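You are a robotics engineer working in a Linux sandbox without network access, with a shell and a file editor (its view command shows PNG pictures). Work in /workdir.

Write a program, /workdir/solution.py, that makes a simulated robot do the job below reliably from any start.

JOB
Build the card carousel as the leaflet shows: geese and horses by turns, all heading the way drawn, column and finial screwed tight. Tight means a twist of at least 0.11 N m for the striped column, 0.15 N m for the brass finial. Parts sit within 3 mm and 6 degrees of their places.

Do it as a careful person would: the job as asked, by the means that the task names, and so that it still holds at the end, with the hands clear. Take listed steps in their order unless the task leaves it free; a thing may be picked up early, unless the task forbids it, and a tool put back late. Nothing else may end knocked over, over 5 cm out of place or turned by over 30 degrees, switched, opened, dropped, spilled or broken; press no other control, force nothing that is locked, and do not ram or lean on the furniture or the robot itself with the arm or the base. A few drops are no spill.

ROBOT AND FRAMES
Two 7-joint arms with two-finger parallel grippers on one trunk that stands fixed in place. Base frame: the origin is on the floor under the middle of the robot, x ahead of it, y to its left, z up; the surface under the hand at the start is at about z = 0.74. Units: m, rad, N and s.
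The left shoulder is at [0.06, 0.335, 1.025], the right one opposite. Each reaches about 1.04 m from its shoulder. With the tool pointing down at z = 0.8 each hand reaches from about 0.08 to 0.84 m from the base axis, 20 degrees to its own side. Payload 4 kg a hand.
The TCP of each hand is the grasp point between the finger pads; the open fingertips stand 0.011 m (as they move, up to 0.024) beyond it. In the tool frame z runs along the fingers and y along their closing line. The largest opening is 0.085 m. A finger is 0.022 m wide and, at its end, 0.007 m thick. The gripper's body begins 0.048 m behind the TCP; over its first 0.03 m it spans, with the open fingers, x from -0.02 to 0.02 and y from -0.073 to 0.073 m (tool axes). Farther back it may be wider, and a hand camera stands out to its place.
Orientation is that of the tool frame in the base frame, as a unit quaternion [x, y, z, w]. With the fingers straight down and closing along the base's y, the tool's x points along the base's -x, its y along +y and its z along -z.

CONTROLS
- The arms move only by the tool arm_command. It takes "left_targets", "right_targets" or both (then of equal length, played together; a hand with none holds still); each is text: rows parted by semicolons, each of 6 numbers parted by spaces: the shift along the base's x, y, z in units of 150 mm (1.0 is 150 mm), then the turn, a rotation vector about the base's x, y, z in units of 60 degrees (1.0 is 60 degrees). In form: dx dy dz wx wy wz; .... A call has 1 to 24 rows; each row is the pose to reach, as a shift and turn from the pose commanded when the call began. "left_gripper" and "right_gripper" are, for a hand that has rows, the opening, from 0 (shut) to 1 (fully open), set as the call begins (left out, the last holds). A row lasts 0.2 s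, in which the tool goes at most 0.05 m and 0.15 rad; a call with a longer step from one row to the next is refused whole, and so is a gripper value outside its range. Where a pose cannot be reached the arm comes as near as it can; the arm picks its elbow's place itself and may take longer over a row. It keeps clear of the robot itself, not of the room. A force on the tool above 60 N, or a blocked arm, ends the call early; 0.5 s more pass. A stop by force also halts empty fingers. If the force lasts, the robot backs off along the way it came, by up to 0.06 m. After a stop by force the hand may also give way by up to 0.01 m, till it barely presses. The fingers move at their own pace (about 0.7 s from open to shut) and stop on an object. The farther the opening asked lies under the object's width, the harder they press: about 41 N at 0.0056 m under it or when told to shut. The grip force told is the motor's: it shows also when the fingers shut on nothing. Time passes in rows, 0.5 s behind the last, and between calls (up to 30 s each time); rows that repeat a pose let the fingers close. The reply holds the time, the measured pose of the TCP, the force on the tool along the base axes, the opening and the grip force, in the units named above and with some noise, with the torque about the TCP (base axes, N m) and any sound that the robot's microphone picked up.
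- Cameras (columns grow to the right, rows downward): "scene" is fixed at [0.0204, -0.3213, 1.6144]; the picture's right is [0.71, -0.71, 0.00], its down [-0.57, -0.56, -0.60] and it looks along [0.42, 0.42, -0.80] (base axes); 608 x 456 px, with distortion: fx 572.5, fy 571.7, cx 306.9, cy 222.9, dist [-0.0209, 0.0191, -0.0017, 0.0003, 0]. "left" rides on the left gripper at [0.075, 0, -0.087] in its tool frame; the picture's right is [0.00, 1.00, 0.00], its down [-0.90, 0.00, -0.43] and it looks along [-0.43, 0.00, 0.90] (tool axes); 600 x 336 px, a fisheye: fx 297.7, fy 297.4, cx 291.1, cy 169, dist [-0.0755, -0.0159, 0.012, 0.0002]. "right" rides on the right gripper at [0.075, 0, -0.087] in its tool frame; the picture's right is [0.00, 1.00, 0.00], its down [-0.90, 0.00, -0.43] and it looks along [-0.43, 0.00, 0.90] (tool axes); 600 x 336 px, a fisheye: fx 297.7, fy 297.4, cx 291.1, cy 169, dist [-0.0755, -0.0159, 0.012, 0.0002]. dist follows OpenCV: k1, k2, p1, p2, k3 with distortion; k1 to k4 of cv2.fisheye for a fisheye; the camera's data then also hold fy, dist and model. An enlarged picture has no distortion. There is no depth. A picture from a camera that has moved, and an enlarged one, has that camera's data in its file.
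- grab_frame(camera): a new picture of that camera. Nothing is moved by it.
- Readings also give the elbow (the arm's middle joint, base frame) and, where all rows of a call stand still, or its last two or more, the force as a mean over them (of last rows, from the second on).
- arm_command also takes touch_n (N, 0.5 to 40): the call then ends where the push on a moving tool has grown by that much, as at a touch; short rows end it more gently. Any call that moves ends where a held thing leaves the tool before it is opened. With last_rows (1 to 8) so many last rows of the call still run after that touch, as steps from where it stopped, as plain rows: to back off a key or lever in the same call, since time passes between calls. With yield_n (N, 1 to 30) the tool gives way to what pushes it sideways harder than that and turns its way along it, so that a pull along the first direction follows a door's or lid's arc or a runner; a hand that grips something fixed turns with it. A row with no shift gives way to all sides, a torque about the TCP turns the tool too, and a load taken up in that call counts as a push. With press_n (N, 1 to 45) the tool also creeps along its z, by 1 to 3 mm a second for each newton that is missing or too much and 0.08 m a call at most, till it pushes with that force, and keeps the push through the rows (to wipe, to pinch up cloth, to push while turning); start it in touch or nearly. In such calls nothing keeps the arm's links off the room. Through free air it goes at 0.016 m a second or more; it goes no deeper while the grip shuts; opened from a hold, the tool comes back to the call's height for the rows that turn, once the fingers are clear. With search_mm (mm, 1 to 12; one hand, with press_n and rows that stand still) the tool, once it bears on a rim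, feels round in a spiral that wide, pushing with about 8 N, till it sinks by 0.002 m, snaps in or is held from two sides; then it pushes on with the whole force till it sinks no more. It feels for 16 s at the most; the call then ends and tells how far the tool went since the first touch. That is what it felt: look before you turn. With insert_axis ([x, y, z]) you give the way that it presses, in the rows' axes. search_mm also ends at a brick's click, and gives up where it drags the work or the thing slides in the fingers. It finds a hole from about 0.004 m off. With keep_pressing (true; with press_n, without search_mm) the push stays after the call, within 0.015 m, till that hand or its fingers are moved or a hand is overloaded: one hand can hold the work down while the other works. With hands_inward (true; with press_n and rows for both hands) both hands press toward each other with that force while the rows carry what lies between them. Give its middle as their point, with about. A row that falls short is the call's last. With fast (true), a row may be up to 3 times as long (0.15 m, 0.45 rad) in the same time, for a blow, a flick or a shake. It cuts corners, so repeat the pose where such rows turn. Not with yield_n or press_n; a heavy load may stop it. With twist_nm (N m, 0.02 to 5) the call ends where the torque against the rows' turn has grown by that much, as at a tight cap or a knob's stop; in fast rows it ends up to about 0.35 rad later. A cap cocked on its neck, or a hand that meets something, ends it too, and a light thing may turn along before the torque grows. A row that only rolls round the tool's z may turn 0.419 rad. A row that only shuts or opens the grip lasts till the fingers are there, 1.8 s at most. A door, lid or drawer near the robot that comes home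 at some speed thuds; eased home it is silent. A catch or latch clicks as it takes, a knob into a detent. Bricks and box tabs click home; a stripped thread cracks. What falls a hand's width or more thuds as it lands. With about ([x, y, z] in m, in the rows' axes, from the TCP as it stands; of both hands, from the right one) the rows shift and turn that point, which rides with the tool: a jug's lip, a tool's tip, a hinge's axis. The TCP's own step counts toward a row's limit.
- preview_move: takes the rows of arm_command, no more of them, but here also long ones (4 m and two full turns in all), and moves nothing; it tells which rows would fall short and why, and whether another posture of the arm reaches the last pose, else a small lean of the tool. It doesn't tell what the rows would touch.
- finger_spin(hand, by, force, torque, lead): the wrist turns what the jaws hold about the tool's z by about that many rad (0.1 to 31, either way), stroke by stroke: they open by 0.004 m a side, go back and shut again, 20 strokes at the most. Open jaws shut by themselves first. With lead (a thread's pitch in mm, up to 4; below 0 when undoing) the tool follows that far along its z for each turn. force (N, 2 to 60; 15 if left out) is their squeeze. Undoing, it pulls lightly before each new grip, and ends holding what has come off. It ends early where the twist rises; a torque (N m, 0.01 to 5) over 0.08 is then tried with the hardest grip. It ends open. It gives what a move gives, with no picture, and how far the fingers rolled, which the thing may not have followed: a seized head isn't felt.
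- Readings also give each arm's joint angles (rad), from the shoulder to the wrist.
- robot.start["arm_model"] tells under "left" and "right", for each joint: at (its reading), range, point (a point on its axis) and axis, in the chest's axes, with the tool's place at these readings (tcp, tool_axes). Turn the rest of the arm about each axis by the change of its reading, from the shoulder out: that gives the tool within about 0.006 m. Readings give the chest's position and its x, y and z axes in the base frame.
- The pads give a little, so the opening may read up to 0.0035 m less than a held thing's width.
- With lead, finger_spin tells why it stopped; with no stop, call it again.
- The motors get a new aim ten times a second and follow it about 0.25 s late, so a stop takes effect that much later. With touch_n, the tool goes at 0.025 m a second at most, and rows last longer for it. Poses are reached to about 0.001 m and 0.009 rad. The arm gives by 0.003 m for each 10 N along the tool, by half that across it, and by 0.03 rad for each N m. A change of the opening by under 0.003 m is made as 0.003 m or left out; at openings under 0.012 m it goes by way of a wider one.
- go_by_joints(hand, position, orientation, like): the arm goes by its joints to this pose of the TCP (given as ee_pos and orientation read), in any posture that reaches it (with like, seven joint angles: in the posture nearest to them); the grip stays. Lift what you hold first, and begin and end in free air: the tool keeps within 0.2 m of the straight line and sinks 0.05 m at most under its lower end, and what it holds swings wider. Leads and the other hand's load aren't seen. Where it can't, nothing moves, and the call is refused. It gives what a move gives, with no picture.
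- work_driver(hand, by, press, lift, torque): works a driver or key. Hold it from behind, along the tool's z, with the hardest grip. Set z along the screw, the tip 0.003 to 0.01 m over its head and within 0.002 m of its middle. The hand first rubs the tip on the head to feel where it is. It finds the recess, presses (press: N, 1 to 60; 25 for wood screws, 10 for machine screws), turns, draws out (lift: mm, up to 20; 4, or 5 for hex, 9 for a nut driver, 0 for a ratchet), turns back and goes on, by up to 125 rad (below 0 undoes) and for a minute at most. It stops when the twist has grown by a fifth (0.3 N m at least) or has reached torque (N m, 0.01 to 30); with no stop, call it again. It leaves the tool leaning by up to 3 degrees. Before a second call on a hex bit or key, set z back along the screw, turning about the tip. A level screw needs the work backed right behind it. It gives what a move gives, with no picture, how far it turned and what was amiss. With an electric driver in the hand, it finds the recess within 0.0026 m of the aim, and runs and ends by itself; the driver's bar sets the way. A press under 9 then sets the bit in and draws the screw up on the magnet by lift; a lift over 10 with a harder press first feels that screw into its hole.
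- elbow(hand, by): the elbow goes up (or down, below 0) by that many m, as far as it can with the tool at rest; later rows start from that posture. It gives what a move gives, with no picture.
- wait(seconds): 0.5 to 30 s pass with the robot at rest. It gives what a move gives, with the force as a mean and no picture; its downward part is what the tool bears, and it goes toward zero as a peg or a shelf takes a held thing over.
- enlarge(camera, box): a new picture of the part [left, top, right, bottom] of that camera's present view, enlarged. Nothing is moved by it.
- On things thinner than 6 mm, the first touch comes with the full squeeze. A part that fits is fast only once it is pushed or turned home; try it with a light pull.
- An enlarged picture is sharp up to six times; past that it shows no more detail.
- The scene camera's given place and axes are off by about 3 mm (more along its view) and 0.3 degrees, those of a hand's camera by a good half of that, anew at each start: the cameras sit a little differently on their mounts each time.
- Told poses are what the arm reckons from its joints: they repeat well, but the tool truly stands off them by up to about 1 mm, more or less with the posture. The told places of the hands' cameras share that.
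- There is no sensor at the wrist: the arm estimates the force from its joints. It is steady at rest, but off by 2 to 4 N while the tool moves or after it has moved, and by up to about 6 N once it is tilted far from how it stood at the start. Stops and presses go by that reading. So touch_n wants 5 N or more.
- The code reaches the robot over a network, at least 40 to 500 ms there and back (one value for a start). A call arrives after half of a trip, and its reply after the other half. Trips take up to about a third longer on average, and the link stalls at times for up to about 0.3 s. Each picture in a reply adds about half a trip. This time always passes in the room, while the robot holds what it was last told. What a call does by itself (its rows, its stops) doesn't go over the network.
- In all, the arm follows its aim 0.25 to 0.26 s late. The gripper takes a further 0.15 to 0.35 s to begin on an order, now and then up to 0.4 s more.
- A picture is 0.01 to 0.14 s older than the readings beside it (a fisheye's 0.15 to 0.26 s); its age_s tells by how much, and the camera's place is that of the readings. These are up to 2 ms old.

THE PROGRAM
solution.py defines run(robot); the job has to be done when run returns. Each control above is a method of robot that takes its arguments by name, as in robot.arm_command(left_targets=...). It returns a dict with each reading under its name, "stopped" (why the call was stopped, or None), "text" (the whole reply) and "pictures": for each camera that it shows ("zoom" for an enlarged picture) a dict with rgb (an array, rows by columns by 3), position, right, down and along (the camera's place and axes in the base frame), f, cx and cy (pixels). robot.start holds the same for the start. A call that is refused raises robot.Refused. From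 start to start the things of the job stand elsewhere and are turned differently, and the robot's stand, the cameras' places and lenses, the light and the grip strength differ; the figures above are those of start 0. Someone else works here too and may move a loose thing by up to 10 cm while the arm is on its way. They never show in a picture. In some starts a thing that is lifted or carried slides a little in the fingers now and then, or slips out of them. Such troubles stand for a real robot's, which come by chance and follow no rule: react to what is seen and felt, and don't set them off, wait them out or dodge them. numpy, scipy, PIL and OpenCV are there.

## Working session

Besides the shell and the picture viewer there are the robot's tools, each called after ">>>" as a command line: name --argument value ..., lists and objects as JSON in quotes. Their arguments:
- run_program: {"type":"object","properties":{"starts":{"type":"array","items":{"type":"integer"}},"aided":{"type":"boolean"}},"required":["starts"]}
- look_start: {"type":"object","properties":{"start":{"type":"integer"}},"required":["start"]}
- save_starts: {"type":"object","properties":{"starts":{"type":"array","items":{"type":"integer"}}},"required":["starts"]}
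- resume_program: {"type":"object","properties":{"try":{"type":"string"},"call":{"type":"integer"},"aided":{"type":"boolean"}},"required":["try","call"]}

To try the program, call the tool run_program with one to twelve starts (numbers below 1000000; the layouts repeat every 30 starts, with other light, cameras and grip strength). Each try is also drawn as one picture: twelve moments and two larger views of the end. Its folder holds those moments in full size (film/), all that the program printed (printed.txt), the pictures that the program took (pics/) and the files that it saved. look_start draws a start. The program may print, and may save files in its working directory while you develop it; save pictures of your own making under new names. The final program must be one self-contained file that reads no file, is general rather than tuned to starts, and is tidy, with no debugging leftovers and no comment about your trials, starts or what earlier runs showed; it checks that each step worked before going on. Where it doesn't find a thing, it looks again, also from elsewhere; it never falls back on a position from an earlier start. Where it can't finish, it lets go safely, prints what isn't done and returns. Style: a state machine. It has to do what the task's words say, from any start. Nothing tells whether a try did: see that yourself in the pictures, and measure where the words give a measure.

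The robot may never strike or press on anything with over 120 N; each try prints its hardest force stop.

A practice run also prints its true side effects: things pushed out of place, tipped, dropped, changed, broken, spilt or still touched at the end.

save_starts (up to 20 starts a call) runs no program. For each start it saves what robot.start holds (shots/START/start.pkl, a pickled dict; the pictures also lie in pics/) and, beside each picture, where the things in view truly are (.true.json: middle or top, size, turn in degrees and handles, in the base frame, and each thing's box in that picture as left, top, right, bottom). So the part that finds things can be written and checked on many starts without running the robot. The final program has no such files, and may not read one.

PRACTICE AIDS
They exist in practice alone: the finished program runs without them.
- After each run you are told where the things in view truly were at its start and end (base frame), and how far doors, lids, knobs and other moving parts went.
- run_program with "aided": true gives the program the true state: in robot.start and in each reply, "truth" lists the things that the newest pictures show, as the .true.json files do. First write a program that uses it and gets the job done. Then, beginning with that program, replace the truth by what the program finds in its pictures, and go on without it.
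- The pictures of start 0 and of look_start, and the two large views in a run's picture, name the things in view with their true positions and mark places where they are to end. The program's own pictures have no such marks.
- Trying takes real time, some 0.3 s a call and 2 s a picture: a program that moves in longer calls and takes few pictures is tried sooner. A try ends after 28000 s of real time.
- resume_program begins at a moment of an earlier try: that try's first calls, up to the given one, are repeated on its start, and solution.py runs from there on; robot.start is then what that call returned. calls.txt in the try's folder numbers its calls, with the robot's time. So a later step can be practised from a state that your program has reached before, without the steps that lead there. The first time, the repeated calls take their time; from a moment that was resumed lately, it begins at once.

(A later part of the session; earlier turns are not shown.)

```bash
cd /workdir; cat src/15_survey.py src/20_shapes.py src/25_kinds.py
```

```text
# ---------------------------------------------------------------- the survey

WORK_AREA = ((0.13, 0.97), (-0.60, 0.56))
CELL = 2 * MM
PLAIN_TINTS = [(0.07, -0.02), (0.16, -0.165), (-0.35, -0.05)]  # of paper, table and base


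def above(value, limit, softness=0.05):
    return np.clip(0.5 + (value - limit) / (2 * softness), 0, 1)


def tints(rgb):
    """Lightness, and red and blue against green, all as logarithms."""
    logs = np.log(rgb + 5)
    return logs.mean(-1), logs[..., 0] - logs[..., 1], logs[..., 2] - logs[..., 1]


def colour_cast(views):
    """A camera's colour cast: the shift that lays the tints of paper, table and base on ones that it often sees."""
    rgb = np.concatenate([v.rgb[(unhidden(v) > 0) & (np.abs(v.rgb.max(2) - 165) < 85)] for v in views])
    bins = np.arange(-1.005, 1, 0.01)
    often = np.log1p(cv2.GaussianBlur(np.histogram2d(*tints(rgb)[1:], [bins, bins])[0], (0, 0), 1))
    casts = grid(0.01, 0.2 * EX, 0.2 * EY)[:, :2]
    return casts[sum(often[tuple(np.digitize(casts + tint, bins).T - 1)] for tint in PLAIN_TINTS).argmax()]


def unhidden(view):
    """1 where a whole picture shows the room, 0 at the open fingers and the dark border."""
    down, across = np.indices(view.rgb.shape[:2]) - view.middle[::-1, None, None]
    fingers = (down > 0.1 * view.f) & (np.abs(across) > 0.27 * view.f)
    return (~fingers & (np.hypot(across, down) < 0.9 * view.f)).astype(np.float32)


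def colour_layers(view, cast):
    """For each colour of the kit, how far each pixel shows it."""
    light, red, blue = tints(view.rgb)
    red, blue = red - cast[0], blue - cast[1]
    lit, glaring = above(view.rgb.max(2), 30, 10) * unhidden(view), above(view.rgb[..., 1], 235, 12)
    green = above(-red, 0.12) * above(-blue, -0.1) * above(blue, -0.25) * lit
    mat_light = np.median(light[green > 0.5]) if (green > 0.5).any() else 0.0
    layers = {
        "green": green,
        "mint": green * above(light - mat_light - 2.5 * (red + 0.23), 0.38, 0.12),
        "blue": above(blue, 0.12) * above(blue - red, 0.2),
        "red": above(red, 0.42, 0.1) * above(blue, -0.02),
        "pink": above(red, 0.16) * above(blue, -0.08),
        "white": above(-np.abs(red), -0.14) * above(-np.abs(blue), -0.13),
        "wood": above(red, 0.02) * above(-blue, 0.1),
        "yellow": above(red, -0.02) * above(-blue, 0.2 - 0.1 * glaring) * above(-blue - red, 0.02),
        "gold": above(red, -0.02) * above(-blue, 0.4, 0.12) * above(-blue - red, 0.15),
    }
    return {"any": unhidden(view), **{name: (layer * lit).astype(np.float32) for name, layer in layers.items()}}


def any_of(layers, colours):
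    return np.minimum(sum(layers[colour] for colour in colours.split()), 1)


class Patch:
    """Points of a part, of which at least a share show one of some colours (or, if not wanted, none of them)."""

    def __init__(self, colours, points, share=1.0, wanted=True):
        self.colours, self.points = colours, np.atleast_2d(points)
        self.share, self.wanted = share, wanted

    def merit(self, share):
        """From the share of its points that show the colours."""
        return 0.02 + 0.98 * np.minimum((share if self.wanted else 1 - share) / self.share, 1)


class Survey:
    """Whole pictures from several places, laid together over the work area at any height."""

    def __init__(self, views, casts):
        self.views = views
        self.layers = [colour_layers(view, cast) for view, cast in zip(views, casts)]
        self.coarse = [np.arange(low, high, 4 * CELL) for low, high in WORK_AREA]
        self.size = tuple(4 * len(axis) for axis in self.coarse)
        self.corner = np.array([low for low, _ in WORK_AREA]) - 1.5 * CELL
        self.maps = {}

    def level(self, colours, z):
        """A map over x and y of how far these colours are seen at a height."""
        step = int(round((z - MAT_Z) / (4 * MM)))
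        if (colours, step) not in self.maps:
            x, y = np.meshgrid(*self.coarse, indexing="ij")
            plane = np.stack([x, y, np.full_like(x, MAT_Z + step * 4 * MM)], -1)
            shown, seen = np.zeros((2,) + self.size, np.float32)
            for view, layers in zip(self.views, self.layers):
                at = cv2.resize(view.project(plane).astype(np.float32), self.size[::-1])
                shown += cv2.remap(any_of(layers, colours), at, None, cv2.INTER_LINEAR)
                seen += cv2.remap(layers["any"], at, None, cv2.INTER_LINEAR)
            self.maps[colours, step] = (255 * shown / np.maximum(seen, 1)).astype(np.uint8)
        return self.maps[colours, step]

    def match(self, patches, pose):
        """A map of how well the patches fit, for every shift of the pose in x and y."""
        total = np.ones(self.size, np.float32)
        for patch in patches:
            shown, seen = np.zeros((2,) + self.size, np.uint16)
            for point in pose.point(patch.points):
                offsets = np.round(point[:2] / CELL).astype(int)
                to = tuple(slice(max(-k, 0), n - max(k, 0)) for k, n in zip(offsets, self.size))
                source = tuple(slice(max(k, 0), n - max(-k, 0)) for k, n in zip(offsets, self.size))
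                shown[to] += self.level(patch.colours, point[2])[source]
                seen[to] += self.level("any", point[2])[source]
            total *= patch.merit(shown / np.maximum(seen, np.float32(0.6 * 255 * len(patch.points))))
        return total

    def search(self, patches, attitudes, likelihood=None, count=1, apart=30 * MM):
        """The best places of a part as (merit, pose), best first.

        attitudes are poses over the origin; likelihood tells of points how well the part may be there.
        """
        best, which = np.zeros(self.size, np.float32), np.zeros(self.size, int)
        for k, attitude in enumerate(attitudes):
            merit = cv2.GaussianBlur(self.match(patches, attitude), (0, 0), 0.7)
            which[merit > best] = k
            best = np.maximum(best, merit)
        places = np.dstack([*(np.indices(self.size) * CELL + self.corner[:, None, None]), np.zeros(self.size)])
        if likelihood:
            best *= likelihood(places)
        found = []
        for _ in range(count):
            cell = np.unravel_index(best.argmax(), self.size)
            found.append((best[cell], attitudes[which[cell]].shifted(places[cell])))
            cv2.circle(best, (int(cell[1]), int(cell[0])), int(apart / CELL), 0, -1)
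        return found




# ---------------------------------------------------------------- the parts' shapes
# A part's origin is the middle of its foot, and its z points up as it is mounted.

def base_shape(eye):
    return circle(BASE_HEIGHT - BASE_BEVEL, BASE_RADIUS, 120)


def shaft_shape(eye):
    """The tip of the spindle or of the column's rod, with the origin at its end."""
    return np.concatenate([circle(-SHAFT_BEVEL, SHAFT_RADIUS, 20), flanks(eye, SHAFT_RADIUS, -10 * MM, -2 * MM, 8)])


def washer_shape(eye):
    return np.concatenate([circle(WASHER_HEIGHT, WASHER_RADIUS, 40), circle(WASHER_HEIGHT, BORE_RADIUS, 16)])


def slot_shape(eye):
    """A slot in the deck, in the frame of the figure that stands in it."""
    corners = np.array([(1, 1), (-1, 1), (-1, -1), (1, -1), (1, 1)]) * [SLOT_LENGTH / 2, SLOT_WIDTH / 2]
    return polygon(np.column_stack([corners, np.full(5, TAB_LENGTH)]), 2 * MM)


# The figures' seats in the deck's frame: they head anticlockwise, as seen from above.
SEATS = [Pose(SLOT_CIRCLE * heading(a) + (DECK_HEIGHT - TAB_LENGTH) * EZ).spun(a + np.pi / 2) for a in degrees(0, 360, 60)]


def disc_shape(eye):
    """The deck without its slots."""
    hub_top = DECK_HEIGHT + DECK_HUB_HEIGHT
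    return np.concatenate([circle(DECK_HEIGHT, DECK_RADIUS, 70), circle(hub_top, DECK_HUB_RADIUS, 24)])


deck_shape = joined(disc_shape, *[moved(slot_shape, seat) for seat in SEATS])


def column_shape(eye):
    tip = COLUMN_HEIGHT + ROD_LENGTH - SHAFT_BEVEL
    hidden = np.clip(-COLUMN_RADIUS * steepness(eye, COLUMN_HEIGHT), 0, 40 * MM)
    return np.concatenate([rim(eye, 0, COLUMN_RADIUS, 12, -1), flanks(eye, COLUMN_RADIUS, 0, COLUMN_HEIGHT, 16),
                           rim(eye, COLUMN_HEIGHT, COLUMN_RADIUS, 12), rim(eye, tip, SHAFT_RADIUS, 6),
                           flanks(eye, SHAFT_RADIUS, COLUMN_HEIGHT + hidden + 2 * MM, tip - MM, 10)])


def canopy_shape(eye):
    return np.concatenate([circle(CANOPY_RIM, CANOPY_RADIUS, 70), circle(CANOPY_HEIGHT, CANOPY_HUB_RADIUS, 24),
                           circle(CANOPY_HEIGHT, BORE_RADIUS, 12)])


def socket_shape(eye):
    """The finial's top with the hole for the flag, with the origin in the hole's mouth."""
    return np.concatenate([circle(0, FINIAL_TOP_RADIUS, 20), circle(0, FINIAL_BORE, 16)])


def finial_shape(eye):
    top_seen = steepness(eye, FINIAL_HEIGHT) > 0.3
    return np.concatenate([rim(eye, 0, FINIAL_RADIUS, 14, -1), flanks(eye, FINIAL_RADIUS, 0, FINIAL_WAIST, 6),
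                           flanks(eye, FINIAL_RADIUS, FINIAL_WAIST, FINIAL_HEIGHT, 6, FINIAL_RADIUS - FINIAL_TOP_RADIUS),
                           rim(eye, FINIAL_HEIGHT, FINIAL_TOP_RADIUS, 10),
                           circle(FINIAL_HEIGHT, FINIAL_BORE, 12)[:12 * top_seen]])


def in_plane(*corners):
    """Points in the plane of a flat part, from millimetres along its x and z."""
    return np.array([(x, 0, z) for x, z in corners]) * MM


def card(corners, thickness=3.2 * MM, spacing=2.5 * MM):
    """The shape of a flat piece; its edge runs anticlockwise through the corners, seen from -y."""
    edge = polygon(corners, spacing)

    def shape(eye):
        edge_seen = dot(np.cross(edge[:, 1], -EY), eye - edge[:, 0]) > 0
        return np.concatenate([placed(edge[edge_seen | (side * eye[1] > thickness / 2)], Pose(side * thickness / 2 * EY))
                               for side in (-1, 1)])
    return shape


LOWER_POLE = in_plane((11, 9.6), (11, 14.1), (3.5, 14.1), (3.5, 37))
lower_pole_shape = joined(card(LOWER_POLE, spacing=1.5 * MM), card(LOWER_POLE[::-1] * [-1, 1, 1], spacing=1.5 * MM))
upper_pole_shape = card(in_plane((3.5, 59), (3.5, 101.1), (-3.5, 101.1), (-3.5, 59)))
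GOOSE_BODY = in_plane((-22.9, 58.1), (-19.6, 49.1), (-18.7, 45.1), (-16.3, 41.4), (-10.4, 38.2), (-2.2, 36.9), (5, 38.3),
                      (10.9, 42), (13.3, 46.5), (12.1, 51.2), (15, 58.5), (14.5, 65.2), (17.1, 66.7), (22.9, 67.5),
                      (16, 72.2), (13.4, 73.4), (9, 72), (7.9, 68.8), (8.9, 59.5), (7, 55), (3.6, 56.4), (-3.1, 57.3),
                      (-10.4, 56.2), (-16.3, 53), (-22.9, 58.1))
HORSE_BODY = in_plane((-20.6, 42.1), (-16.5, 47.6), (-13.8, 44.1), (-20.7, 29.3), (-18.4, 27.3), (-13.3, 35.6),
                      (-10.9, 42.9), (-1.9, 41), (8.1, 43.2), (13.9, 40.2), (13.1, 31.8), (15.2, 30.4), (16.7, 31.7),
                      (17.9, 42.2), (12.1, 45.5), (12.9, 48.7), (12.4, 51.8), (15.3, 60.1), (20.7, 57.9), (23.5, 61.2),
                      (21.6, 64), (13.4, 69), (10, 74.2), (9, 67.4), (7.5, 64.7), (4.7, 56.4), (-2.1, 57.1), (-9, 56.5),
                      (-14.4, 54), (-17.3, 54), (-23.2, 44.3), (-20.6, 42.1))


def tab_shape(eye):
    """The foot of a figure, seen edge on."""
    side = np.sign(eye[0])
    tip = millimetres((5.5, -1.5, 2.5), (5.5, -0.6, 0), (5.5, 0.6, 0), (5.5, 1.5, 2.5)) * [side, 1, 1]
    tip[[0, 3], 0] = 7 * MM * side
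    sides = [line(millimetres(11 * side, y, 9.6), millimetres(11 * side, y, 14.1), 5) for y in (-1.6, 1.6)]
    return np.concatenate([polygon(tip, 0.4 * MM)] + sides)


def beyond_tab(eye):
    """Where the sides of a figure seen edge on would run on, past its tab."""
    x = 5.5 * np.sign(eye[0])
    return np.concatenate([line(millimetres(x, y, -1), millimetres(x, y, -5), 5) for y in (-1.5, 1.5)])


def flag_shape(eye):
    pennant = card(in_plane((2.5, 22.5), (25.5, 30.5), (2.5, 38.5)), 1.5 * MM, 2 * MM)
    return np.concatenate([flanks(eye, FLAG_RADIUS, 13 * MM, FLAG_LENGTH - 2 * MM, 14), pennant(eye),
                           facing_arc(eye, FLAG_LENGTH - MM, FLAG_RADIUS, 8, far=eye[2] > FLAG_LENGTH)])


def flag_foot_shape(eye):
    return np.concatenate([flanks(eye, FLAG_RADIUS, 2 * MM, 20 * MM, 10), facing_arc(eye, MM, FLAG_RADIUS, 12)])


def beyond_flag_foot(eye):
    return flanks(eye, FLAG_RADIUS, -6 * MM, -2 * MM, 5)


# ---------------------------------------------------------------- the kinds of parts

class Prism:
    """A solid along z: a rectangle with these half sides, widened all round by the radius."""

    def __init__(self, low, high, radius=0.0, half=(0, 0), x=0.0):
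        self.low, self.high, self.radius, self.half, self.x = low, high, radius, np.array(half), x

    def distance(self, points):
        """How far points lie outside it."""
        x, y, z = points.T
        x, y = np.maximum(np.abs(x - self.x) - self.half[0], 0), np.maximum(np.abs(y) - self.half[1], 0)
        beside = np.maximum(np.sqrt(x * x + y * y) - self.radius, 0)
        beyond = np.maximum(np.maximum(self.low - z, z - self.high), 0)
        return np.sqrt(beside * beside + beyond * beyond)

    def surface(self, spacing=12 * MM):
        corners = np.array([(1, 1, 0), (-1, 1, 0), (-1, -1, 0), (1, -1, 0), (1, 1, 0)]) * np.append(self.half, 0)
        rim = (ring(0, self.radius, max(8, int(6 * self.radius / spacing))) if self.radius
               else np.concatenate([corners[1:], polygon(corners, spacing)[:, 0]]))
        levels = np.linspace(self.low, self.high, int((self.high - self.low) / (1.5 * spacing)) + 2)
        return np.concatenate([rim + [self.x, 0, z] for z in levels])


def ring(z, radius, count):
    return circle(z, radius, count)[:, 0]


def rings(count, *levels):
    """Points on circles about z, each given in millimetres as its height and radius."""
    return np.concatenate([ring(z * MM, radius * MM, count) for z, radius in levels])


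def on_axis(*heights):
    return np.outer(heights, EZ) * MM


def fingertip_reach(opening):
    """How far the fingertips stand beyond the TCP; they swing out on a link as they shut."""
    return np.sqrt(57.5 ** 2 - (opening / MM / 2 - 5.5) ** 2) * MM - 33 * MM


@dataclass
class Grip:
    """A way to hold a part."""
    tool: Pose      # in the part's frame
    width: float
    opening: float  # of the fingers before they shut, and after they let go
    dislike: float = 0.0


def grips(width, lowest, inset, tilts, yaws=range(0, 360, 15), x=0.0):
    """Grips on a thing this wide with no finger lower than lowest.

    The tool's axis meets the upright through x at inset behind the fingertips. The first tilt is liked best.
    """
    choices, opening = [], width + (14 * MM if width < 10 * MM else 12 * MM)
    for tilt in np.array(tilts) * DEG:
        z = lowest + inset * np.cos(tilt) + FINGER_WIDTH / 2 * abs(np.sin(tilt))
        back = Pose((inset - fingertip_reach(width)) * EZ)
        choices += [Grip(Pose([x, 0, z], tool_axes(yaw * DEG, tilt)) @ back, width, opening,
                         0.7 * abs(tilt - tilts[0] * DEG)) for yaw in yaws]
    return choices


LAID = Pose(R=turn(90 * DEG * EY))  # a round part on its side, with its top towards x


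def lying_grips(radius, along, depth, spare=12 * MM, dislike=0.0):
    """Grips on a round part that lies on its side: upright ones, and such that can stand it up.

    The fingers reach below its axis by the depth, and come down with this much to spare between them.
    """
    return [Grip(LAID.inverse() @ grip.tool.turned(roll * EX, np.zeros(3)), grip.width, grip.width + spare,
                 dislike + 0.3 * grip.dislike + 1.5 * abs(roll))
            for yaw, tilts in ((0, (-45, -55, -35, -20, 0, 15, 30)), (180, (0, -30, -15, 20)))
            for grip in grips(2 * radius, -depth, 0.7 * depth, tilts, (yaw,), along)
            for roll in degrees(-30, 31, 10)]


@dataclass(eq=False)
class Kind:
    """What is known of a part before it is seen."""
    name: str
    shape: Callable
    patches: list                       # its colours
    solids: list                        # its bulk
    seat: float                         # the height of its foot in the carousel
    rests: tuple = (MAT_Z,)             # heights at which its foot may be found
    period: float = 0.0                 # the turn after which it looks alike; 0 if it is round
    width: float = 0.0                  # between the fingers
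    grips: list = field(default_factory=list)
    lying_grips: list = field(default_factory=list)
    socket: Callable = None             # the shape of what it is put on or in, with the origin at the mouth
    mouth: float = 0.0                  # the height of that mouth
    foot: Callable = None               # for a slim part, the shape of the end that goes in
    beyond_foot: Callable = None
    twist: float = 0.0                  # the least twist that counts as tight, in N m

    def __post_init__(self):
        self.surface = np.concatenate([solid.surface() for solid in self.solids])
        self.thread = THREAD_LENGTH if self.twist else 0.0
        self.height = self.surface[:, 2].max()
        self.middle = self.height / 2 * EZ
        self.size = np.linalg.norm(self.surface - self.middle, axis=1).max()
        self.radius = np.linalg.norm(self.surface[:, :2], axis=1).max()

    def standing(self, step):
        """The ways in which it may stand over the origin, by steps of turn."""
        return [Pose(z * EZ).spun(yaw) for z in self.rests for yaw in np.arange(0, self.period or step, step)]

    def lying(self, step, floors=((MAT_Z + TABLE_Z) / 2,)):
        """The ways in which it may lie with its middle over the origin."""
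        return [Pose((z + self.width / 2) * EZ).spun(yaw) @ LAID @ Pose(-self.middle)
                for z in floors for yaw in np.arange(0, 2 * np.pi, step) if self.lying_grips]

    def guesses(self, spotted):
        """How it may be placed where it was spotted, each with its leeway about its middle; the likeliest first."""
        middle, lies = spotted.point(self.middle), spotted.lean > 45 * DEG
        standing = [(Pose(at_height(middle, z)).spun(spotted.yaw), leeway(10, 10, 0, (0, 0, self.period / 2 / DEG)))
                    for z in sorted(self.rests, key=lambda z: abs(z - spotted.p[2]))]
        lying = [(pose.shifted(at_height(middle, 0)), leeway(6, 10, 10, (180, 0, 0))) for pose in self.lying(2 * np.pi)]
        return [(spotted, leeway(6, 10, 22, (12, 6, 0)))] + lying + standing if lies else standing + lying


def figure(name, body, colour, points):
    patches = [Patch(colour, points, 0.7), Patch("gold yellow", on_axis(24, 32, 68, 80, 94), 0.6),
               Patch("wood", millimetres((12, 6, 10), (-12, 6, 10), (12, -6, 10), (-12, -6, 10))),
               Patch("white pink", in_plane((-12, 68), (-14, 80), (14, 86)), wanted=False),
               Patch("white pink wood", rings(8, (30, 30)), 0.8, wanted=False)]
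    solids = [Prism(0, TAB_LENGTH + FIGURE_HEIGHT, half=millimetres(3.5, 1.5)),
              Prism(27 * MM, 74 * MM, half=millimetres(23, 1.5))]
    return Kind(name, joined(lower_pole_shape, upper_pole_shape, card(body)), patches, solids, DECK_TOP - TAB_LENGTH,
                rests=(HOLDER_TOP - TAB_LENGTH,), period=2 * np.pi, width=FIGURE_THICKNESS,
                grips=grips(FIGURE_THICKNESS, 76 * MM, 17 * MM, (30, 20, 25, 35), (0, 180)),
                socket=raised(slot_shape, -TAB_LENGTH), mouth=DECK_TOP, foot=tab_shape, beyond_foot=beyond_tab)


BASE = Kind(
    "base", base_shape,
    [Patch("mint", np.concatenate([rings(16, (20, 70)), rings(4, (20, 35))])),
     Patch("mint", rings(16, (20, 83)), wanted=False), Patch("gold yellow", on_axis(35, 45, 55), 0.6)],
    [Prism(0, BASE_HEIGHT, BASE_RADIUS), Prism(BASE_HEIGHT, BASE_HEIGHT + SPINDLE_LENGTH, SHAFT_RADIUS)], MAT_Z)

WASHER = Kind(
    "washer", washer_shape,
    [Patch("blue", rings(8, (4, 11))), Patch("blue", rings(8, (4, 22)), wanted=False)],
    [Prism(0, WASHER_HEIGHT, WASHER_RADIUS)], BASE_TOP, rests=(MAT_Z + 8 * MM, MAT_Z),
    width=2 * WASHER_RADIUS, grips=grips(2 * WASHER_RADIUS, 0.3 * MM, 0, (0,)), socket=shaft_shape, mouth=SPINDLE_TOP)

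DECK = Kind(
    "deck", deck_shape,
    [Patch("yellow", np.concatenate([rings(16, (10, 64)), rings(6, (10, 32))])),
     Patch("yellow", rings(16, (10, 78)), wanted=False)],
    [Prism(0, DECK_HEIGHT, DECK_RADIUS), Prism(DECK_HEIGHT, DECK_HEIGHT + DECK_HUB_HEIGHT, DECK_HUB_RADIUS)],
    BASE_TOP + WASHER_HEIGHT, period=60 * DEG, width=2 * DECK_HUB_RADIUS,
    grips=grips(2 * DECK_HUB_RADIUS, DECK_HEIGHT + 2 * MM, 6 * MM, (0, -10, -20)), socket=shaft_shape, mouth=SPINDLE_TOP)

COLUMN = Kind(
    "column", column_shape,
    [Patch("red pink white", rings(4, (5, 8), (26, 8), (51, 8), (76, 8))),
     Patch("red", rings(5, (11, 7), (41, 7), (71, 7)), 0.3), Patch("gold", on_axis(92, 99, 106, 113, 120, 127), 0.6),
     Patch("red pink", np.concatenate([rings(4, (21, 32), (61, 32)), on_axis(-14, 99, 107)]), wanted=False)],
    [Prism(0, COLUMN_HEIGHT, COLUMN_RADIUS), Prism(COLUMN_HEIGHT, COLUMN_HEIGHT + ROD_LENGTH, SHAFT_RADIUS)],
    COLUMN_TOP - COLUMN_HEIGHT, width=2 * COLUMN_RADIUS,
    grips=grips(2 * COLUMN_RADIUS, COLUMN_HEIGHT - 11 * MM, 0, (0,)),
    lying_grips=(lying_grips(COLUMN_RADIUS, 58 * MM, 13 * MM)
                 + lying_grips(COLUMN_RADIUS, 58 * MM, 9 * MM, dislike=0.3)
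                 + lying_grips(SHAFT_RADIUS, COLUMN_HEIGHT + 27 * MM, 11 * MM, dislike=0.8)
                 + lying_grips(COLUMN_RADIUS, 50 * MM, 5 * MM, 6 * MM, dislike=1.0)
                 + lying_grips(COLUMN_RADIUS, 25 * MM, 5 * MM, 6 * MM, dislike=1.2)),
    socket=shaft_shape, mouth=SPINDLE_TOP, twist=0.11)

GOOSE = figure("goose", GOOSE_BODY, "white", in_plane((-15, 46), (-8, 41), (5, 43), (8, 50), (11.5, 62), (12, 70)))
HORSE = figure("horse", HORSE_BODY, "pink", in_plane((-10, 50), (-2, 46), (7, 49), (11, 60), (17, 63), (-15, 36)))

CANOPY = Kind(
    "canopy", canopy_shape,
    [Patch("red pink white", np.concatenate([rings(16, (9, 72)), rings(7, (23, 40))])),
     Patch("red", rings(19, (14, 60)), 0.4), Patch("red", rings(19, (6, 86)), wanted=False),
     Patch("yellow", rings(4, (48, 8)), 0.6)],
    [Prism(0, 12 * MM, CANOPY_RADIUS), Prism(12 * MM, 22 * MM, 62 * MM), Prism(22 * MM, 32 * MM, 40 * MM),
     Prism(32 * MM, CANOPY_HEIGHT, CANOPY_HUB_RADIUS)],
    CANOPY_TOP - CANOPY_HEIGHT, width=2 * CANOPY_HUB_RADIUS,
    grips=grips(2 * CANOPY_HUB_RADIUS, CANOPY_HEIGHT - CANOPY_HUB_HEIGHT + 1 * MM, 6 * MM, (0, -10, -20)),
    socket=raised(shaft_shape, CANOPY_SKIRT), mouth=ROD_TOP - CANOPY_SKIRT)

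FINIAL = Kind(
    "finial", finial_shape,
    [Patch("gold yellow", np.concatenate([rings(6, (7, 7)), rings(3, (21, 4))])), Patch("gold", rings(6, (9, 6)), 0.5),
     Patch("yellow wood", rings(10, (7, 21)), wanted=False)],
    [Prism(0, FINIAL_WAIST, FINIAL_RADIUS), Prism(FINIAL_WAIST, FINIAL_HEIGHT, FINIAL_TOP_RADIUS)],
    CANOPY_TOP, width=2 * FINIAL_RADIUS, grips=grips(2 * FINIAL_RADIUS, 2 * MM, 0, (0,)),
    lying_grips=lying_grips(FINIAL_RADIUS, 13 * MM, 9 * MM), socket=shaft_shape, mouth=ROD_TOP, twist=0.15)

FLAG = Kind(
    "flag", flag_shape,
    [Patch("blue", in_plane((6, 28), (6, 33), (12, 30.5)), 0.5), Patch("wood", on_axis(18, 26, 34, 42, 50), 0.6),
     Patch("wood", rings(6, (11, 8))), Patch("wood blue", rings(8, (11, 26)), 0.8, wanted=False)],
    [Prism(0, FLAG_LENGTH, FLAG_RADIUS), Prism(22 * MM, 39 * MM, half=millimetres(12, 1), x=14 * MM)],
    FINIAL_TOP - FLAG_DEPTH, period=2 * np.pi, width=2 * FLAG_RADIUS,
    grips=grips(2 * FLAG_RADIUS, 36 * MM, 12 * MM, (20, 10, 30), (0, 180)),
    socket=socket_shape, mouth=FINIAL_TOP, foot=flag_foot_shape, beyond_foot=beyond_flag_foot)

FIGURES = (GOOSE, HORSE)
STEPS = [WASHER, DECK, COLUMN] + 3 * [GOOSE] + 3 * [HORSE] + [CANOPY, FINIAL, FLAG]
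```

```bash
cd /workdir; cat src/30_hand.py src/35_room.py
```

```text
# ---------------------------------------------------------------- the hands

def finger_surfaces(opening):
    """Points on each of the two fingers, in the tool's axes."""
    heights = np.arange(0, 50, 7) * MM
    thickness = np.interp(heights, millimetres(0, 15, 22, 45), millimetres(7, 8, 15, 28))
    half_width = np.interp(heights, millimetres(25, 60), millimetres(11, 20))
    finger = np.array([(x * half, opening / 2 + y, fingertip_reach(opening) - height)
                       for height, thick, half in zip(heights, thickness, half_width)
                       for x in np.linspace(-1, 1, 5) for y in (0, thick)])
    return finger, finger * [1, -1, 1]


def hand_solids(opening):
    """A gripper behind its fingers, its camera and its wrist, in the tool's axes."""
    links = [Prism(z, z, half=(15 * MM, shut + (73 * MM - shut) * opening / FULL_OPENING))
             for z, shut in millimetres((-37, 40), (-48, 50), (-62, 62), (-78, 62))]
    return links + [Prism(-78 * MM, -37 * MM, half=millimetres(20, 38)), Prism(-200 * MM, -78 * MM, 45 * MM),
                    Prism(-130 * MM, -78 * MM, half=millimetres(28, 25), x=72 * MM), Prism(-360 * MM, -200 * MM, 60 * MM)]


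@lru_cache(maxsize=64)
def hand_surface(opening):
    return np.concatenate([*finger_surfaces(opening),
                           *(solid.surface(np.clip(-solid.high / 8, 8 * MM, 25 * MM)) for solid in hand_solids(opening))])


def lean_and_spin(pose):
    """A tool's axes as its yaw with the fingers down, and the level rotation vector that then leans it."""
    leaning = turn_onto(-EZ, pose.R[:, 2])
    return turn_vector(leaning), bearing(leaning.T @ pose.R[:, 1]) - np.pi / 2


def way_out(tool):
    """The steepest direction in which open fingers leave a thing without brushing it, scaled to a rise of 1."""
    closing = tool.R[:, 1]
    return (EZ - closing[2] * closing) / (1 - closing[2] ** 2)


def thinned(way, step, angle):
    """Of stacked poses close together, those after the first that lie about a step or an angle apart."""
    strides = np.maximum(np.linalg.norm(np.diff(way.p, axis=0), axis=1) / step, turn_between(way[1:], way[:-1]) / angle)
    covered = np.cumsum(strides)
    marks = np.linspace(0, covered[-1], int(covered[-1]) + 2)[1:-1]
    return [way[k + 1] for k in np.searchsorted(covered, marks)] + [way[-1]]


class Link:
    """The robot and its newest readings."""

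    def __init__(self, robot):
        self.robot = robot
        self.readings = robot.start

    def call(self, control, **arguments):
        try:
            reply = getattr(self.robot, control)(**arguments)
        except self.robot.Refused as refusal:
            raise Trouble(f"{control} was refused: {refusal}") from None
        if "t" in reply:
            self.readings = reply
        return reply


class Hand:
    """One arm, its gripper and its camera."""

    def __init__(self, link, side):
        self.link, self.side = link, side
        self.sense = 1 if side == "left" else -1
        self.lens = link.robot.start["pictures"][side]
        self.mount_error = np.zeros(6)
        self.cast = np.zeros(2)
        self.astray = False  # whether it has fallen short of its commanded pose
        self.rest = Pose([0.38, 0.56 * self.sense, 1.05], tool_axes(170 * DEG * self.sense))

    def reading(self, name):
        return np.array(self.link.readings[f"{self.side}_{name}"])

    @property
    def pose(self):
        return Pose(self.reading("ee_pos"), Rotation.from_quat(self.reading("orientation")).as_matrix())

    @property
    def width(self):
        return float(self.reading("width"))

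    def posture(self, pose):
        """With the elbow up: the arm's stretch, and the wrist's swivel, bend and roll at this pose."""
        z = pose.R[..., 2]
        span = pose.p - WRIST_TO_TCP * z - SHOULDER[self.side]
        stretch, side = np.linalg.norm(span, axis=-1), unit(np.cross(EZ, span))
        cosine = np.clip((UPPER_ARM ** 2 + stretch ** 2 - FOREARM ** 2) / (2 * UPPER_ARM * stretch), -1, 1)[..., None]
        forearm = unit(span - UPPER_ARM * (cosine * unit(span) + np.sqrt(1 - cosine ** 2) * np.cross(unit(span), side)))
        hinge = unit(np.cross(forearm, z))
        return (stretch, angle_about(forearm, side, hinge), np.arccos(dot(forearm, z)),
                angle_about(z, hinge, -pose.R[..., 1]))

    def strain(self, pose):
        """How awkward a pose is for the arm; up to 1 it is likely to be reached."""
        stretch, swivel, bend, roll = self.posture(pose)
        return np.max(np.abs([(stretch - 0.5) / 0.22, swivel / 2.0, (bend - 1.1) / 0.85, roll / 3.3]), axis=0)

    def effort(self, pose, limit=1.0):
        """The cost of a pose in a plan; it grows with the strain, and as the wrist nears the trunk."""
        strain, wrist = self.strain(pose), pose.p - WRIST_TO_TCP * pose.R[..., 2]
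        off_trunk = np.hypot(np.maximum(wrist[..., 0], 0), np.maximum(self.sense * wrist[..., 1] + 0.05, 0))
        return np.where(strain > limit, np.inf, strain ** 4 + 15 * np.maximum(0.3 - off_trunk, 0))

    def way(self, start, goal, bow=np.zeros(3), straighten=0.0):
        """Stacked poses from the start to the goal, turning the way round that the wrist allows.

        Midway they lie off the straight line by the bow, and lose that share of their lean.
        """
        share = np.linspace(0, 1, 400)[:, None]
        bulge = np.sin(np.pi * share)
        (lean, spin), (last_lean, last_spin) = lean_and_spin(start), lean_and_spin(goal)
        leans = turns((lean + share * (last_lean - lean)) * (1 - straighten * bulge))
        for swing in sorted(wrap(last_spin - spin) + 2 * np.pi * np.array([-1, 0, 1]), key=abs)[:2]:
            way = Pose(start.p + share * (goal.p - start.p) + bulge * bow,
                       leans @ turns((spin + share * swing) * EZ) @ tool_axes(0))
            rolls = np.unwrap(np.append(self.sense * self.reading("joint angles")[6], self.posture(way)[3]))
            if abs(swing) < 5 * DEG or abs(rolls[-1]) < np.pi + (0.3 if abs(swing) < 20 * DEG else 0):
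                break
        return way

    def rows(self, poses):
        """The shifts and turns that lead from the present pose through these, also beyond half a turn."""
        here, turned, rows = self.pose, np.zeros(3), []
        for pose in poses:
            short = turn_vector(pose.R @ here.R.T)
            turned = min(short, short - 2 * np.pi * unit(short + 1e-12), key=lambda v: np.linalg.norm(v - turned))
            rows.append(np.append(pose.p - here.p, turned))
        return rows

    def targets(self, rows):
        units = np.repeat([0.15, 60 * DEG], 3)
        return {f"{self.side}_targets": ";".join(" ".join(f"{v:.6f}" for v in row / units) for row in rows)}

    def can_follow(self, way, *onward):
        """Asks the robot whether the arm gets to this way, along it, and from there to the onward poses."""
        poses = [way[0]] + thinned(way, 0.06, 0.25)
        kept = np.unique(np.linspace(0, len(poses) - 1, 24 - len(onward)).round().astype(int))
        reply = self.link.call("preview_move", **self.targets(self.rows([poses[k] for k in kept] + list(onward))))
        return "fall short" not in reply["text"]

    def send(self, rows, **options):
        """Rows of shifts and turns from the pose last commanded; returns why they were stopped, if they were."""
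        reply = self.link.call("arm_command", **self.targets(rows), **options)
        self.astray = self.astray or "out of reach" in reply["text"]
        return reply["stopped"]

    def follow(self, way, step=0.04):
        poses = thinned(way, step, 0.12) + [way[-1]]
        for k in range(0, len(poses), 24):
            stopped = self.send(self.rows(poses[k:k + 24]))
            if stopped or self.astray:
                raise Trouble(f"the {self.side} arm did not get through: {stopped or 'out of reach'}")

    def move(self, goal):
        self.follow(self.way(self.pose, goal))

    def settle(self):
        """Brings the commanded pose back to where the arm is, after it fell short."""
        if self.astray:
            self.astray = False
            self.link.call("go_by_joints", hand=self.side, position=self.reading("ee_pos").tolist(),
                           orientation=self.reading("orientation").tolist(), like=self.reading("joint angles").tolist())

    def shift(self, by, step=0.02, **options):
        """A straight move from the pose last commanded; returns why it was stopped, if it was."""
        count = int(np.linalg.norm(by) / step) + 1
        for rows in np.array_split(np.tile(np.append(by / count, np.zeros(3)), (count, 1)), -(-count // 24)):
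            stopped = self.send(np.cumsum(rows, axis=0), **options)
            if stopped:
                return stopped
        return None

    def roll(self, angle, step, **options):
        """Turns the tool about the upright; returns why it was stopped, if it was."""
        angles = np.linspace(0, angle, int(abs(angle) / step) + 2)
        return self.send([np.append(np.zeros(5), a) for a in (*angles, angle)], **options)

    def grip(self, opening):
        self.send([np.zeros(6)], **{f"{self.side}_gripper": float(np.clip(opening / FULL_OPENING, 0, 1))})

    def holds(self, grip):
        return max(grip.width - 4 * MM, 1.5 * MM) < self.width < grip.width + 3 * MM

    def glance(self):
        """A whole picture."""
        return View(self.link.call("grab_frame", camera=self.side)["pictures"][self.side], self.mount_error)

    def look(self, point, radius):
        """An enlarged picture of what lies within the radius about the point, without the fingers."""
        local = (self.pose @ CAMERA).inverse().point(point)
        middle = self.lens["f"] * through_fisheye(local, self.lens["dist"]) + [self.lens["cx"], self.lens["cy"]]
        size = np.array(self.lens["rgb"].shape[1::-1])
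        widest = (0.9 * self.lens["f"] - abs(middle[0] - self.lens["cx"])) / np.sqrt(2)
        half = max(min(self.lens["f"] * np.arctan(radius / np.linalg.norm(local)), size.min() / 2, widest), 45)
        middle = np.clip(middle, half, size - half)
        box = [int(round(v)) for v in (*(middle - half), *(middle + half))]
        view = View(self.link.call("enlarge", camera=self.side, box=box)["pictures"]["zoom"], self.mount_error)
        for finger in finger_surfaces(self.width):
            view.blind(view.tool.point(finger))
        return view

    def calibrate(self, views, shape, poses, height):
        """Finds how the camera truly sits on its mount, from views of a round part that stands at this height.

        poses are that part's poses as fitted in each view; returns its true pose.
        """
        edges = [Edges(v, seen_outline(shape, p, v), 3) for v, p in zip(views, poses)]
        start = Pose(at_height(np.mean([p.p for p in poses], 0), height))
        spread = np.array([2 * MM] * 3 + [0.12 * DEG] * 3 + [10 * MM, 10 * MM, 0.1 * MM, 0.03 * DEG, 0.03 * DEG, 0])

        def misfits(values):
            pose = start.nudged(values[6:] * spread[6:])
            for view in views:
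                view.set_mount(values[:6] * spread[:6])
            return np.concatenate([e.misfit(v, seen_outline(shape, pose, v)) for v, e in zip(views, edges)])

        values = least_squares(lambda x: np.append(np.arctan(misfits(x) / 3), x), np.zeros(12)).x
        if np.percentile(np.abs(misfits(values)), 85) > 2.5:
            raise Trouble(f"the {self.side} camera's views of the base do not agree")
        self.mount_error = values[:6] * spread[:6]
        return start.nudged(values[6:] * spread[6:])


# ---------------------------------------------------------------- the room

def on_sheet(*places):
    """Points of the leaflet, from millimetres to the right of its middle and up from its foot."""
    return np.array([(up * np.sin(LEAFLET_LEAN), -right, up * np.cos(LEAFLET_LEAN)) for right, up in places]) * MM


def sectors(first):
    """Points in every other sector of the striped disc that the leaflet shows."""
    return on_sheet(*[(127 + 24 * np.cos(a), 50 + 24 * np.sin(a)) for a in degrees(first, 360, 60)])


def mat_border(margin):
    """Points along the mat's long sides and along its ends, outside it by the margin."""
    x, y = MAT_HALF + margin
    return (np.concatenate([line((s * x, -y, 0), (s * x, y, 0), 10)[:, 0] for s in (-1, 1)]),
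            np.concatenate([line((-x, s * y, 0), (x, s * y, 0), 6)[:, 0] for s in (-1, 1)]))


MAT_PATCHES = ([Patch("green", points, 0.9) for points in mat_border(-6 * MM)]
               + [Patch("green", points, wanted=False) for points in mat_border(6 * MM)])
LEAFLET_PATCHES = [Patch("red", sectors(15), 0.8), Patch("white wood", sectors(45), 0.8),
                   Patch("red pink", on_sheet((-24, 59), (51, 152)), 0.6),
                   Patch("yellow green", on_sheet((-24, 30), (-151, 115), (-50, 115), (51, 115)), 0.7),
                   Patch("white wood", on_sheet(*[(right, up) for right in (-195, -108, 30, 190) for up in (16, 90)]))]
LEAFLET = Prism(0, LEAFLET_LENGTH, half=(30 * MM, LEAFLET_HALF_WIDTH), x=30 * MM)
SHEET = Pose(R=turn(LEAFLET_LEAN * EY))
HOLDER = Prism(0, 13 * MM, 11 * MM)
BESIDE_THE_MAT = [(Pose(side * (MAT_HALF[1] + 0.37) * EY), Prism(0, 0.12, half=(0.4, 0.3))) for side in (-1, 1)]
FAR = 50 * MM
SPARE_LEADS = 3


@dataclass(eq=False)
class Part:
    kind: Kind
    pose: Pose = None      # None while it has not been seen
    mounted: bool = False  # put into its seat
    turned: float = 0.0    # down its thread
    tight: bool = False
    checked: bool = False  # seen to sit in its seat

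    @property
    def middle(self):
        return self.pose.point(self.kind.middle)

    @property
    def top(self):
        return self.pose.point(self.kind.surface)[:, 2].max()

    @property
    def lying(self):
        return self.pose.lean > 45 * DEG


@dataclass
class Load:
    """A part in a hand."""
    hand: Hand
    part: Part
    grip: Grip
    source: Pose  # where it was taken from

    def pose(self, tool=None):
        """Where the part is, or would be with the tool at this pose."""
        return (tool or self.hand.pose) @ self.grip.tool.inverse()

    def place_at(self, pose, tool=None):
        """Notes that the part is at this pose."""
        self.grip = replace(self.grip, tool=pose.inverse() @ (tool or self.hand.pose))


class Room:
    """Where everything is thought to be."""

    def __init__(self):
        self.parts = [Part(BASE, mounted=True, checked=True)] + [Part(kind) for kind in STEPS]
        self.mat = self.leaflet = None
        self.carousel = Pose()  # on its axis at z = 0, turned as the deck is
        self.holders = []
        self.load = None
        self.leads = []  # further poses at which the survey may have seen the next part

    def mounted(self, *kinds):
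        return [part for part in self.parts if part.mounted and (part.kind in kinds or not kinds)]

    def loose(self, kind):
        return [part for part in self.parts if part.kind is kind and not part.mounted]

    def to_do(self):
        """The kinds of the parts that are not yet in their places, in the leaflet's order."""
        return [part.kind for part in self.parts if not part.checked]

    def load_of(self, hand):
        return self.load if self.load and self.load.hand is hand else None

    def add_to_carousel(self, part, pose):
        part.pose, part.mounted = pose, True
        if part.kind is DECK:
            self.carousel = Pose(self.carousel.p, pose.R)

    def move_carousel(self, pose):
        for part in self.mounted():
            part.pose = pose @ self.carousel.inverse() @ (part.pose or Pose(part.kind.seat * EZ))
        self.carousel = pose

    def on_mat(self, points, margin=0.0):
        return (np.abs(self.mat.inverse().point(points)[..., :2]) < MAT_HALF + margin).all(-1)

    def over_floor(self, points):
        """The least height of the points above mat and table."""
        return (points[..., 2] - np.where(self.on_mat(points, 4 * MM), MAT_Z, TABLE_Z)).min()

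    def gap(self, points, without=()):
        """The least distance of the points from everything that stands on the table, up to FAR."""
        if self.mat is None:
            return FAR
        points = points[points[:, 2] < TABLE_Z + LEAFLET_LENGTH + FAR]
        low, high = points.min(0, initial=np.inf) - FAR, points.max(0, initial=-np.inf) + FAR
        solids = [(self.leaflet @ SHEET, LEAFLET)] + [(self.mat @ pose, solid) for pose, solid in BESIDE_THE_MAT]
        solids += [(holder, HOLDER) for holder in self.holders if HOLDER_TOP > low[2]]
        for part in self.parts:
            if part.pose and part not in without and not (self.load and self.load.part is part):
                if (np.maximum(low - part.middle, part.middle - high) < part.kind.size).all():
                    solids += [(part.pose, solid) for solid in part.kind.solids]
        return min(solid.distance((points - pose.p) @ pose.R).min(initial=FAR) for pose, solid in solids)

    def read(self, survey, next_part):
        """Takes from a survey where the mat, the leaflet, the carousel and the loose parts are."""
        if self.mat is None:
            self.read_furniture(survey)
        self.read_carousel(survey)
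        for kind in dict.fromkeys(STEPS):
            parts = [part for part in self.loose(kind) if not (self.load and self.load.part is part)]
            if parts:
                found = survey.search(kind.patches, kind.standing(10 * DEG) + kind.lying(8 * DEG),
                                      lambda points: self.may_lie(kind, points), len(parts) + SPARE_LEADS)
                leads = [pose for merit, pose in found if merit > 0.01]
                for part in sorted(parts, key=lambda part: part is next_part):
                    part.pose = leads.pop(0) if leads else None
                if kind is self.to_do()[0]:
                    self.leads = leads
        if not self.holders:
            self.holders = [Pose(at_height(part.pose.p, MAT_Z)) for part in self.parts
                            if part.pose and part.kind in (WASHER, GOOSE, HORSE, FLAG)]

    def read_furniture(self, survey):
        (mat_merit, mat), = survey.search(MAT_PATCHES, [Pose(MAT_Z * EZ).spun(a) for a in degrees(-12, 13, 1)])
        (merit, leaflet), = survey.search(LEAFLET_PATCHES, [Pose(TABLE_Z * EZ).spun(a) for a in degrees(-20, 21, 1)])
        if min(mat_merit, merit) < 0.05:
            raise Trouble("the mat or the leaflet is not in sight")
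        self.mat, self.leaflet = mat, leaflet

    def read_carousel(self, survey):
        widest = self.widest()
        (merit, axis), = survey.search(widest.patches, [Pose(widest.seat * EZ)], lambda p: self.on_mat(p, -20 * MM))
        if merit < 0.05:
            raise Trouble("the carousel is not in sight")
        pose = Pose(at_height(axis.p, 0), self.carousel.R)
        if widest is DECK and self.riders():
            patches = [Patch(patch.colours, (self.carousel.inverse() @ part.pose).point(patch.points), patch.share)
                       for part in self.mounted(*FIGURES) for patch in part.kind.patches[:2]]
            (_, spun), = survey.search(patches, [Pose(R=pose.R).spun(a) for a in degrees(0, 360, 6)],
                                       lambda p: np.linalg.norm(p - pose.p, axis=-1) < 5 * MM)
            pose = Pose(pose.p, spun.R)
        self.move_carousel(pose)

    def may_lie(self, kind, points):
        """How well a loose part may be at these points: on or near the mat, before the leaflet and off the carousel."""
        on_plan = self.leaflet.inverse().point(points)
        return ((0.3 * self.on_mat(points, np.array([0.2, 0.06])) + 0.7 * self.on_mat(points, 0.02))
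                * ((on_plan[..., 0] < 0) | (np.abs(on_plan[..., 1]) > LEAFLET_HALF_WIDTH))
                * (np.linalg.norm(points[..., :2] - self.carousel.p[:2], axis=-1) > BASE_RADIUS))

    def widest(self):
        """The kind of the uppermost disc of the carousel."""
        return self.mounted(BASE, DECK, CANOPY)[-1].kind

    def carousel_shape(self):
        """The outlines of what is seen of the carousel from above, in the frame of its uppermost disc."""
        widest, last = self.widest(), [part.kind for part in self.mounted() if part.kind not in FIGURES][-1]
        shapes = [raised(disc_shape if kind is DECK else kind.shape, kind.seat - widest.seat) for kind in {widest, last}]
        if widest is DECK:
            shapes += [moved(lower_pole_shape if k in self.riders() else slot_shape, seat) for k, seat in enumerate(SEATS)]
        return joined(*shapes)

    def riders(self):
        """The kinds of the mounted figures, by the numbers of their seats."""
        return {round(bearing(self.carousel.inverse().point(part.pose.p)) / DECK.period) % len(SEATS): part.kind
                for part in self.mounted(*FIGURES)}

    def seats(self, kind):
        """The places in the carousel for the next part of this kind, each with a cost."""
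        if kind not in FIGURES:
            on_axis_at = Pose(at_height(self.carousel.p, kind.seat))
            return [(0.5 * abs(a) if kind is FLAG else 0.0, on_axis_at.spun(self.mat.yaw - np.pi / 2 + a))
                    for a in degrees(-180, 180, 15)]
        taken = self.riders()
        return [(0.0, self.carousel.shifted(DECK.seat * EZ) @ seat) for k, seat in enumerate(SEATS)
                if k not in taken and all((other is kind) == ((k - j) % 2 == 0) for j, other in taken.items())]

    def free_spots(self, part, room):
        """Points on the mat with this much room round them, the nearest to the carousel first."""
        around = np.concatenate([on_axis(5), ring(5 * MM, room - 20 * MM, 16)])
        spots = [p for p in self.mat.point(grid(30 * MM, 0.12 * EX, 0.33 * EY)) if self.gap(p + around, [part]) > 20 * MM]
        return sorted(spots, key=lambda p: level_distance(p, self.carousel.p))
```

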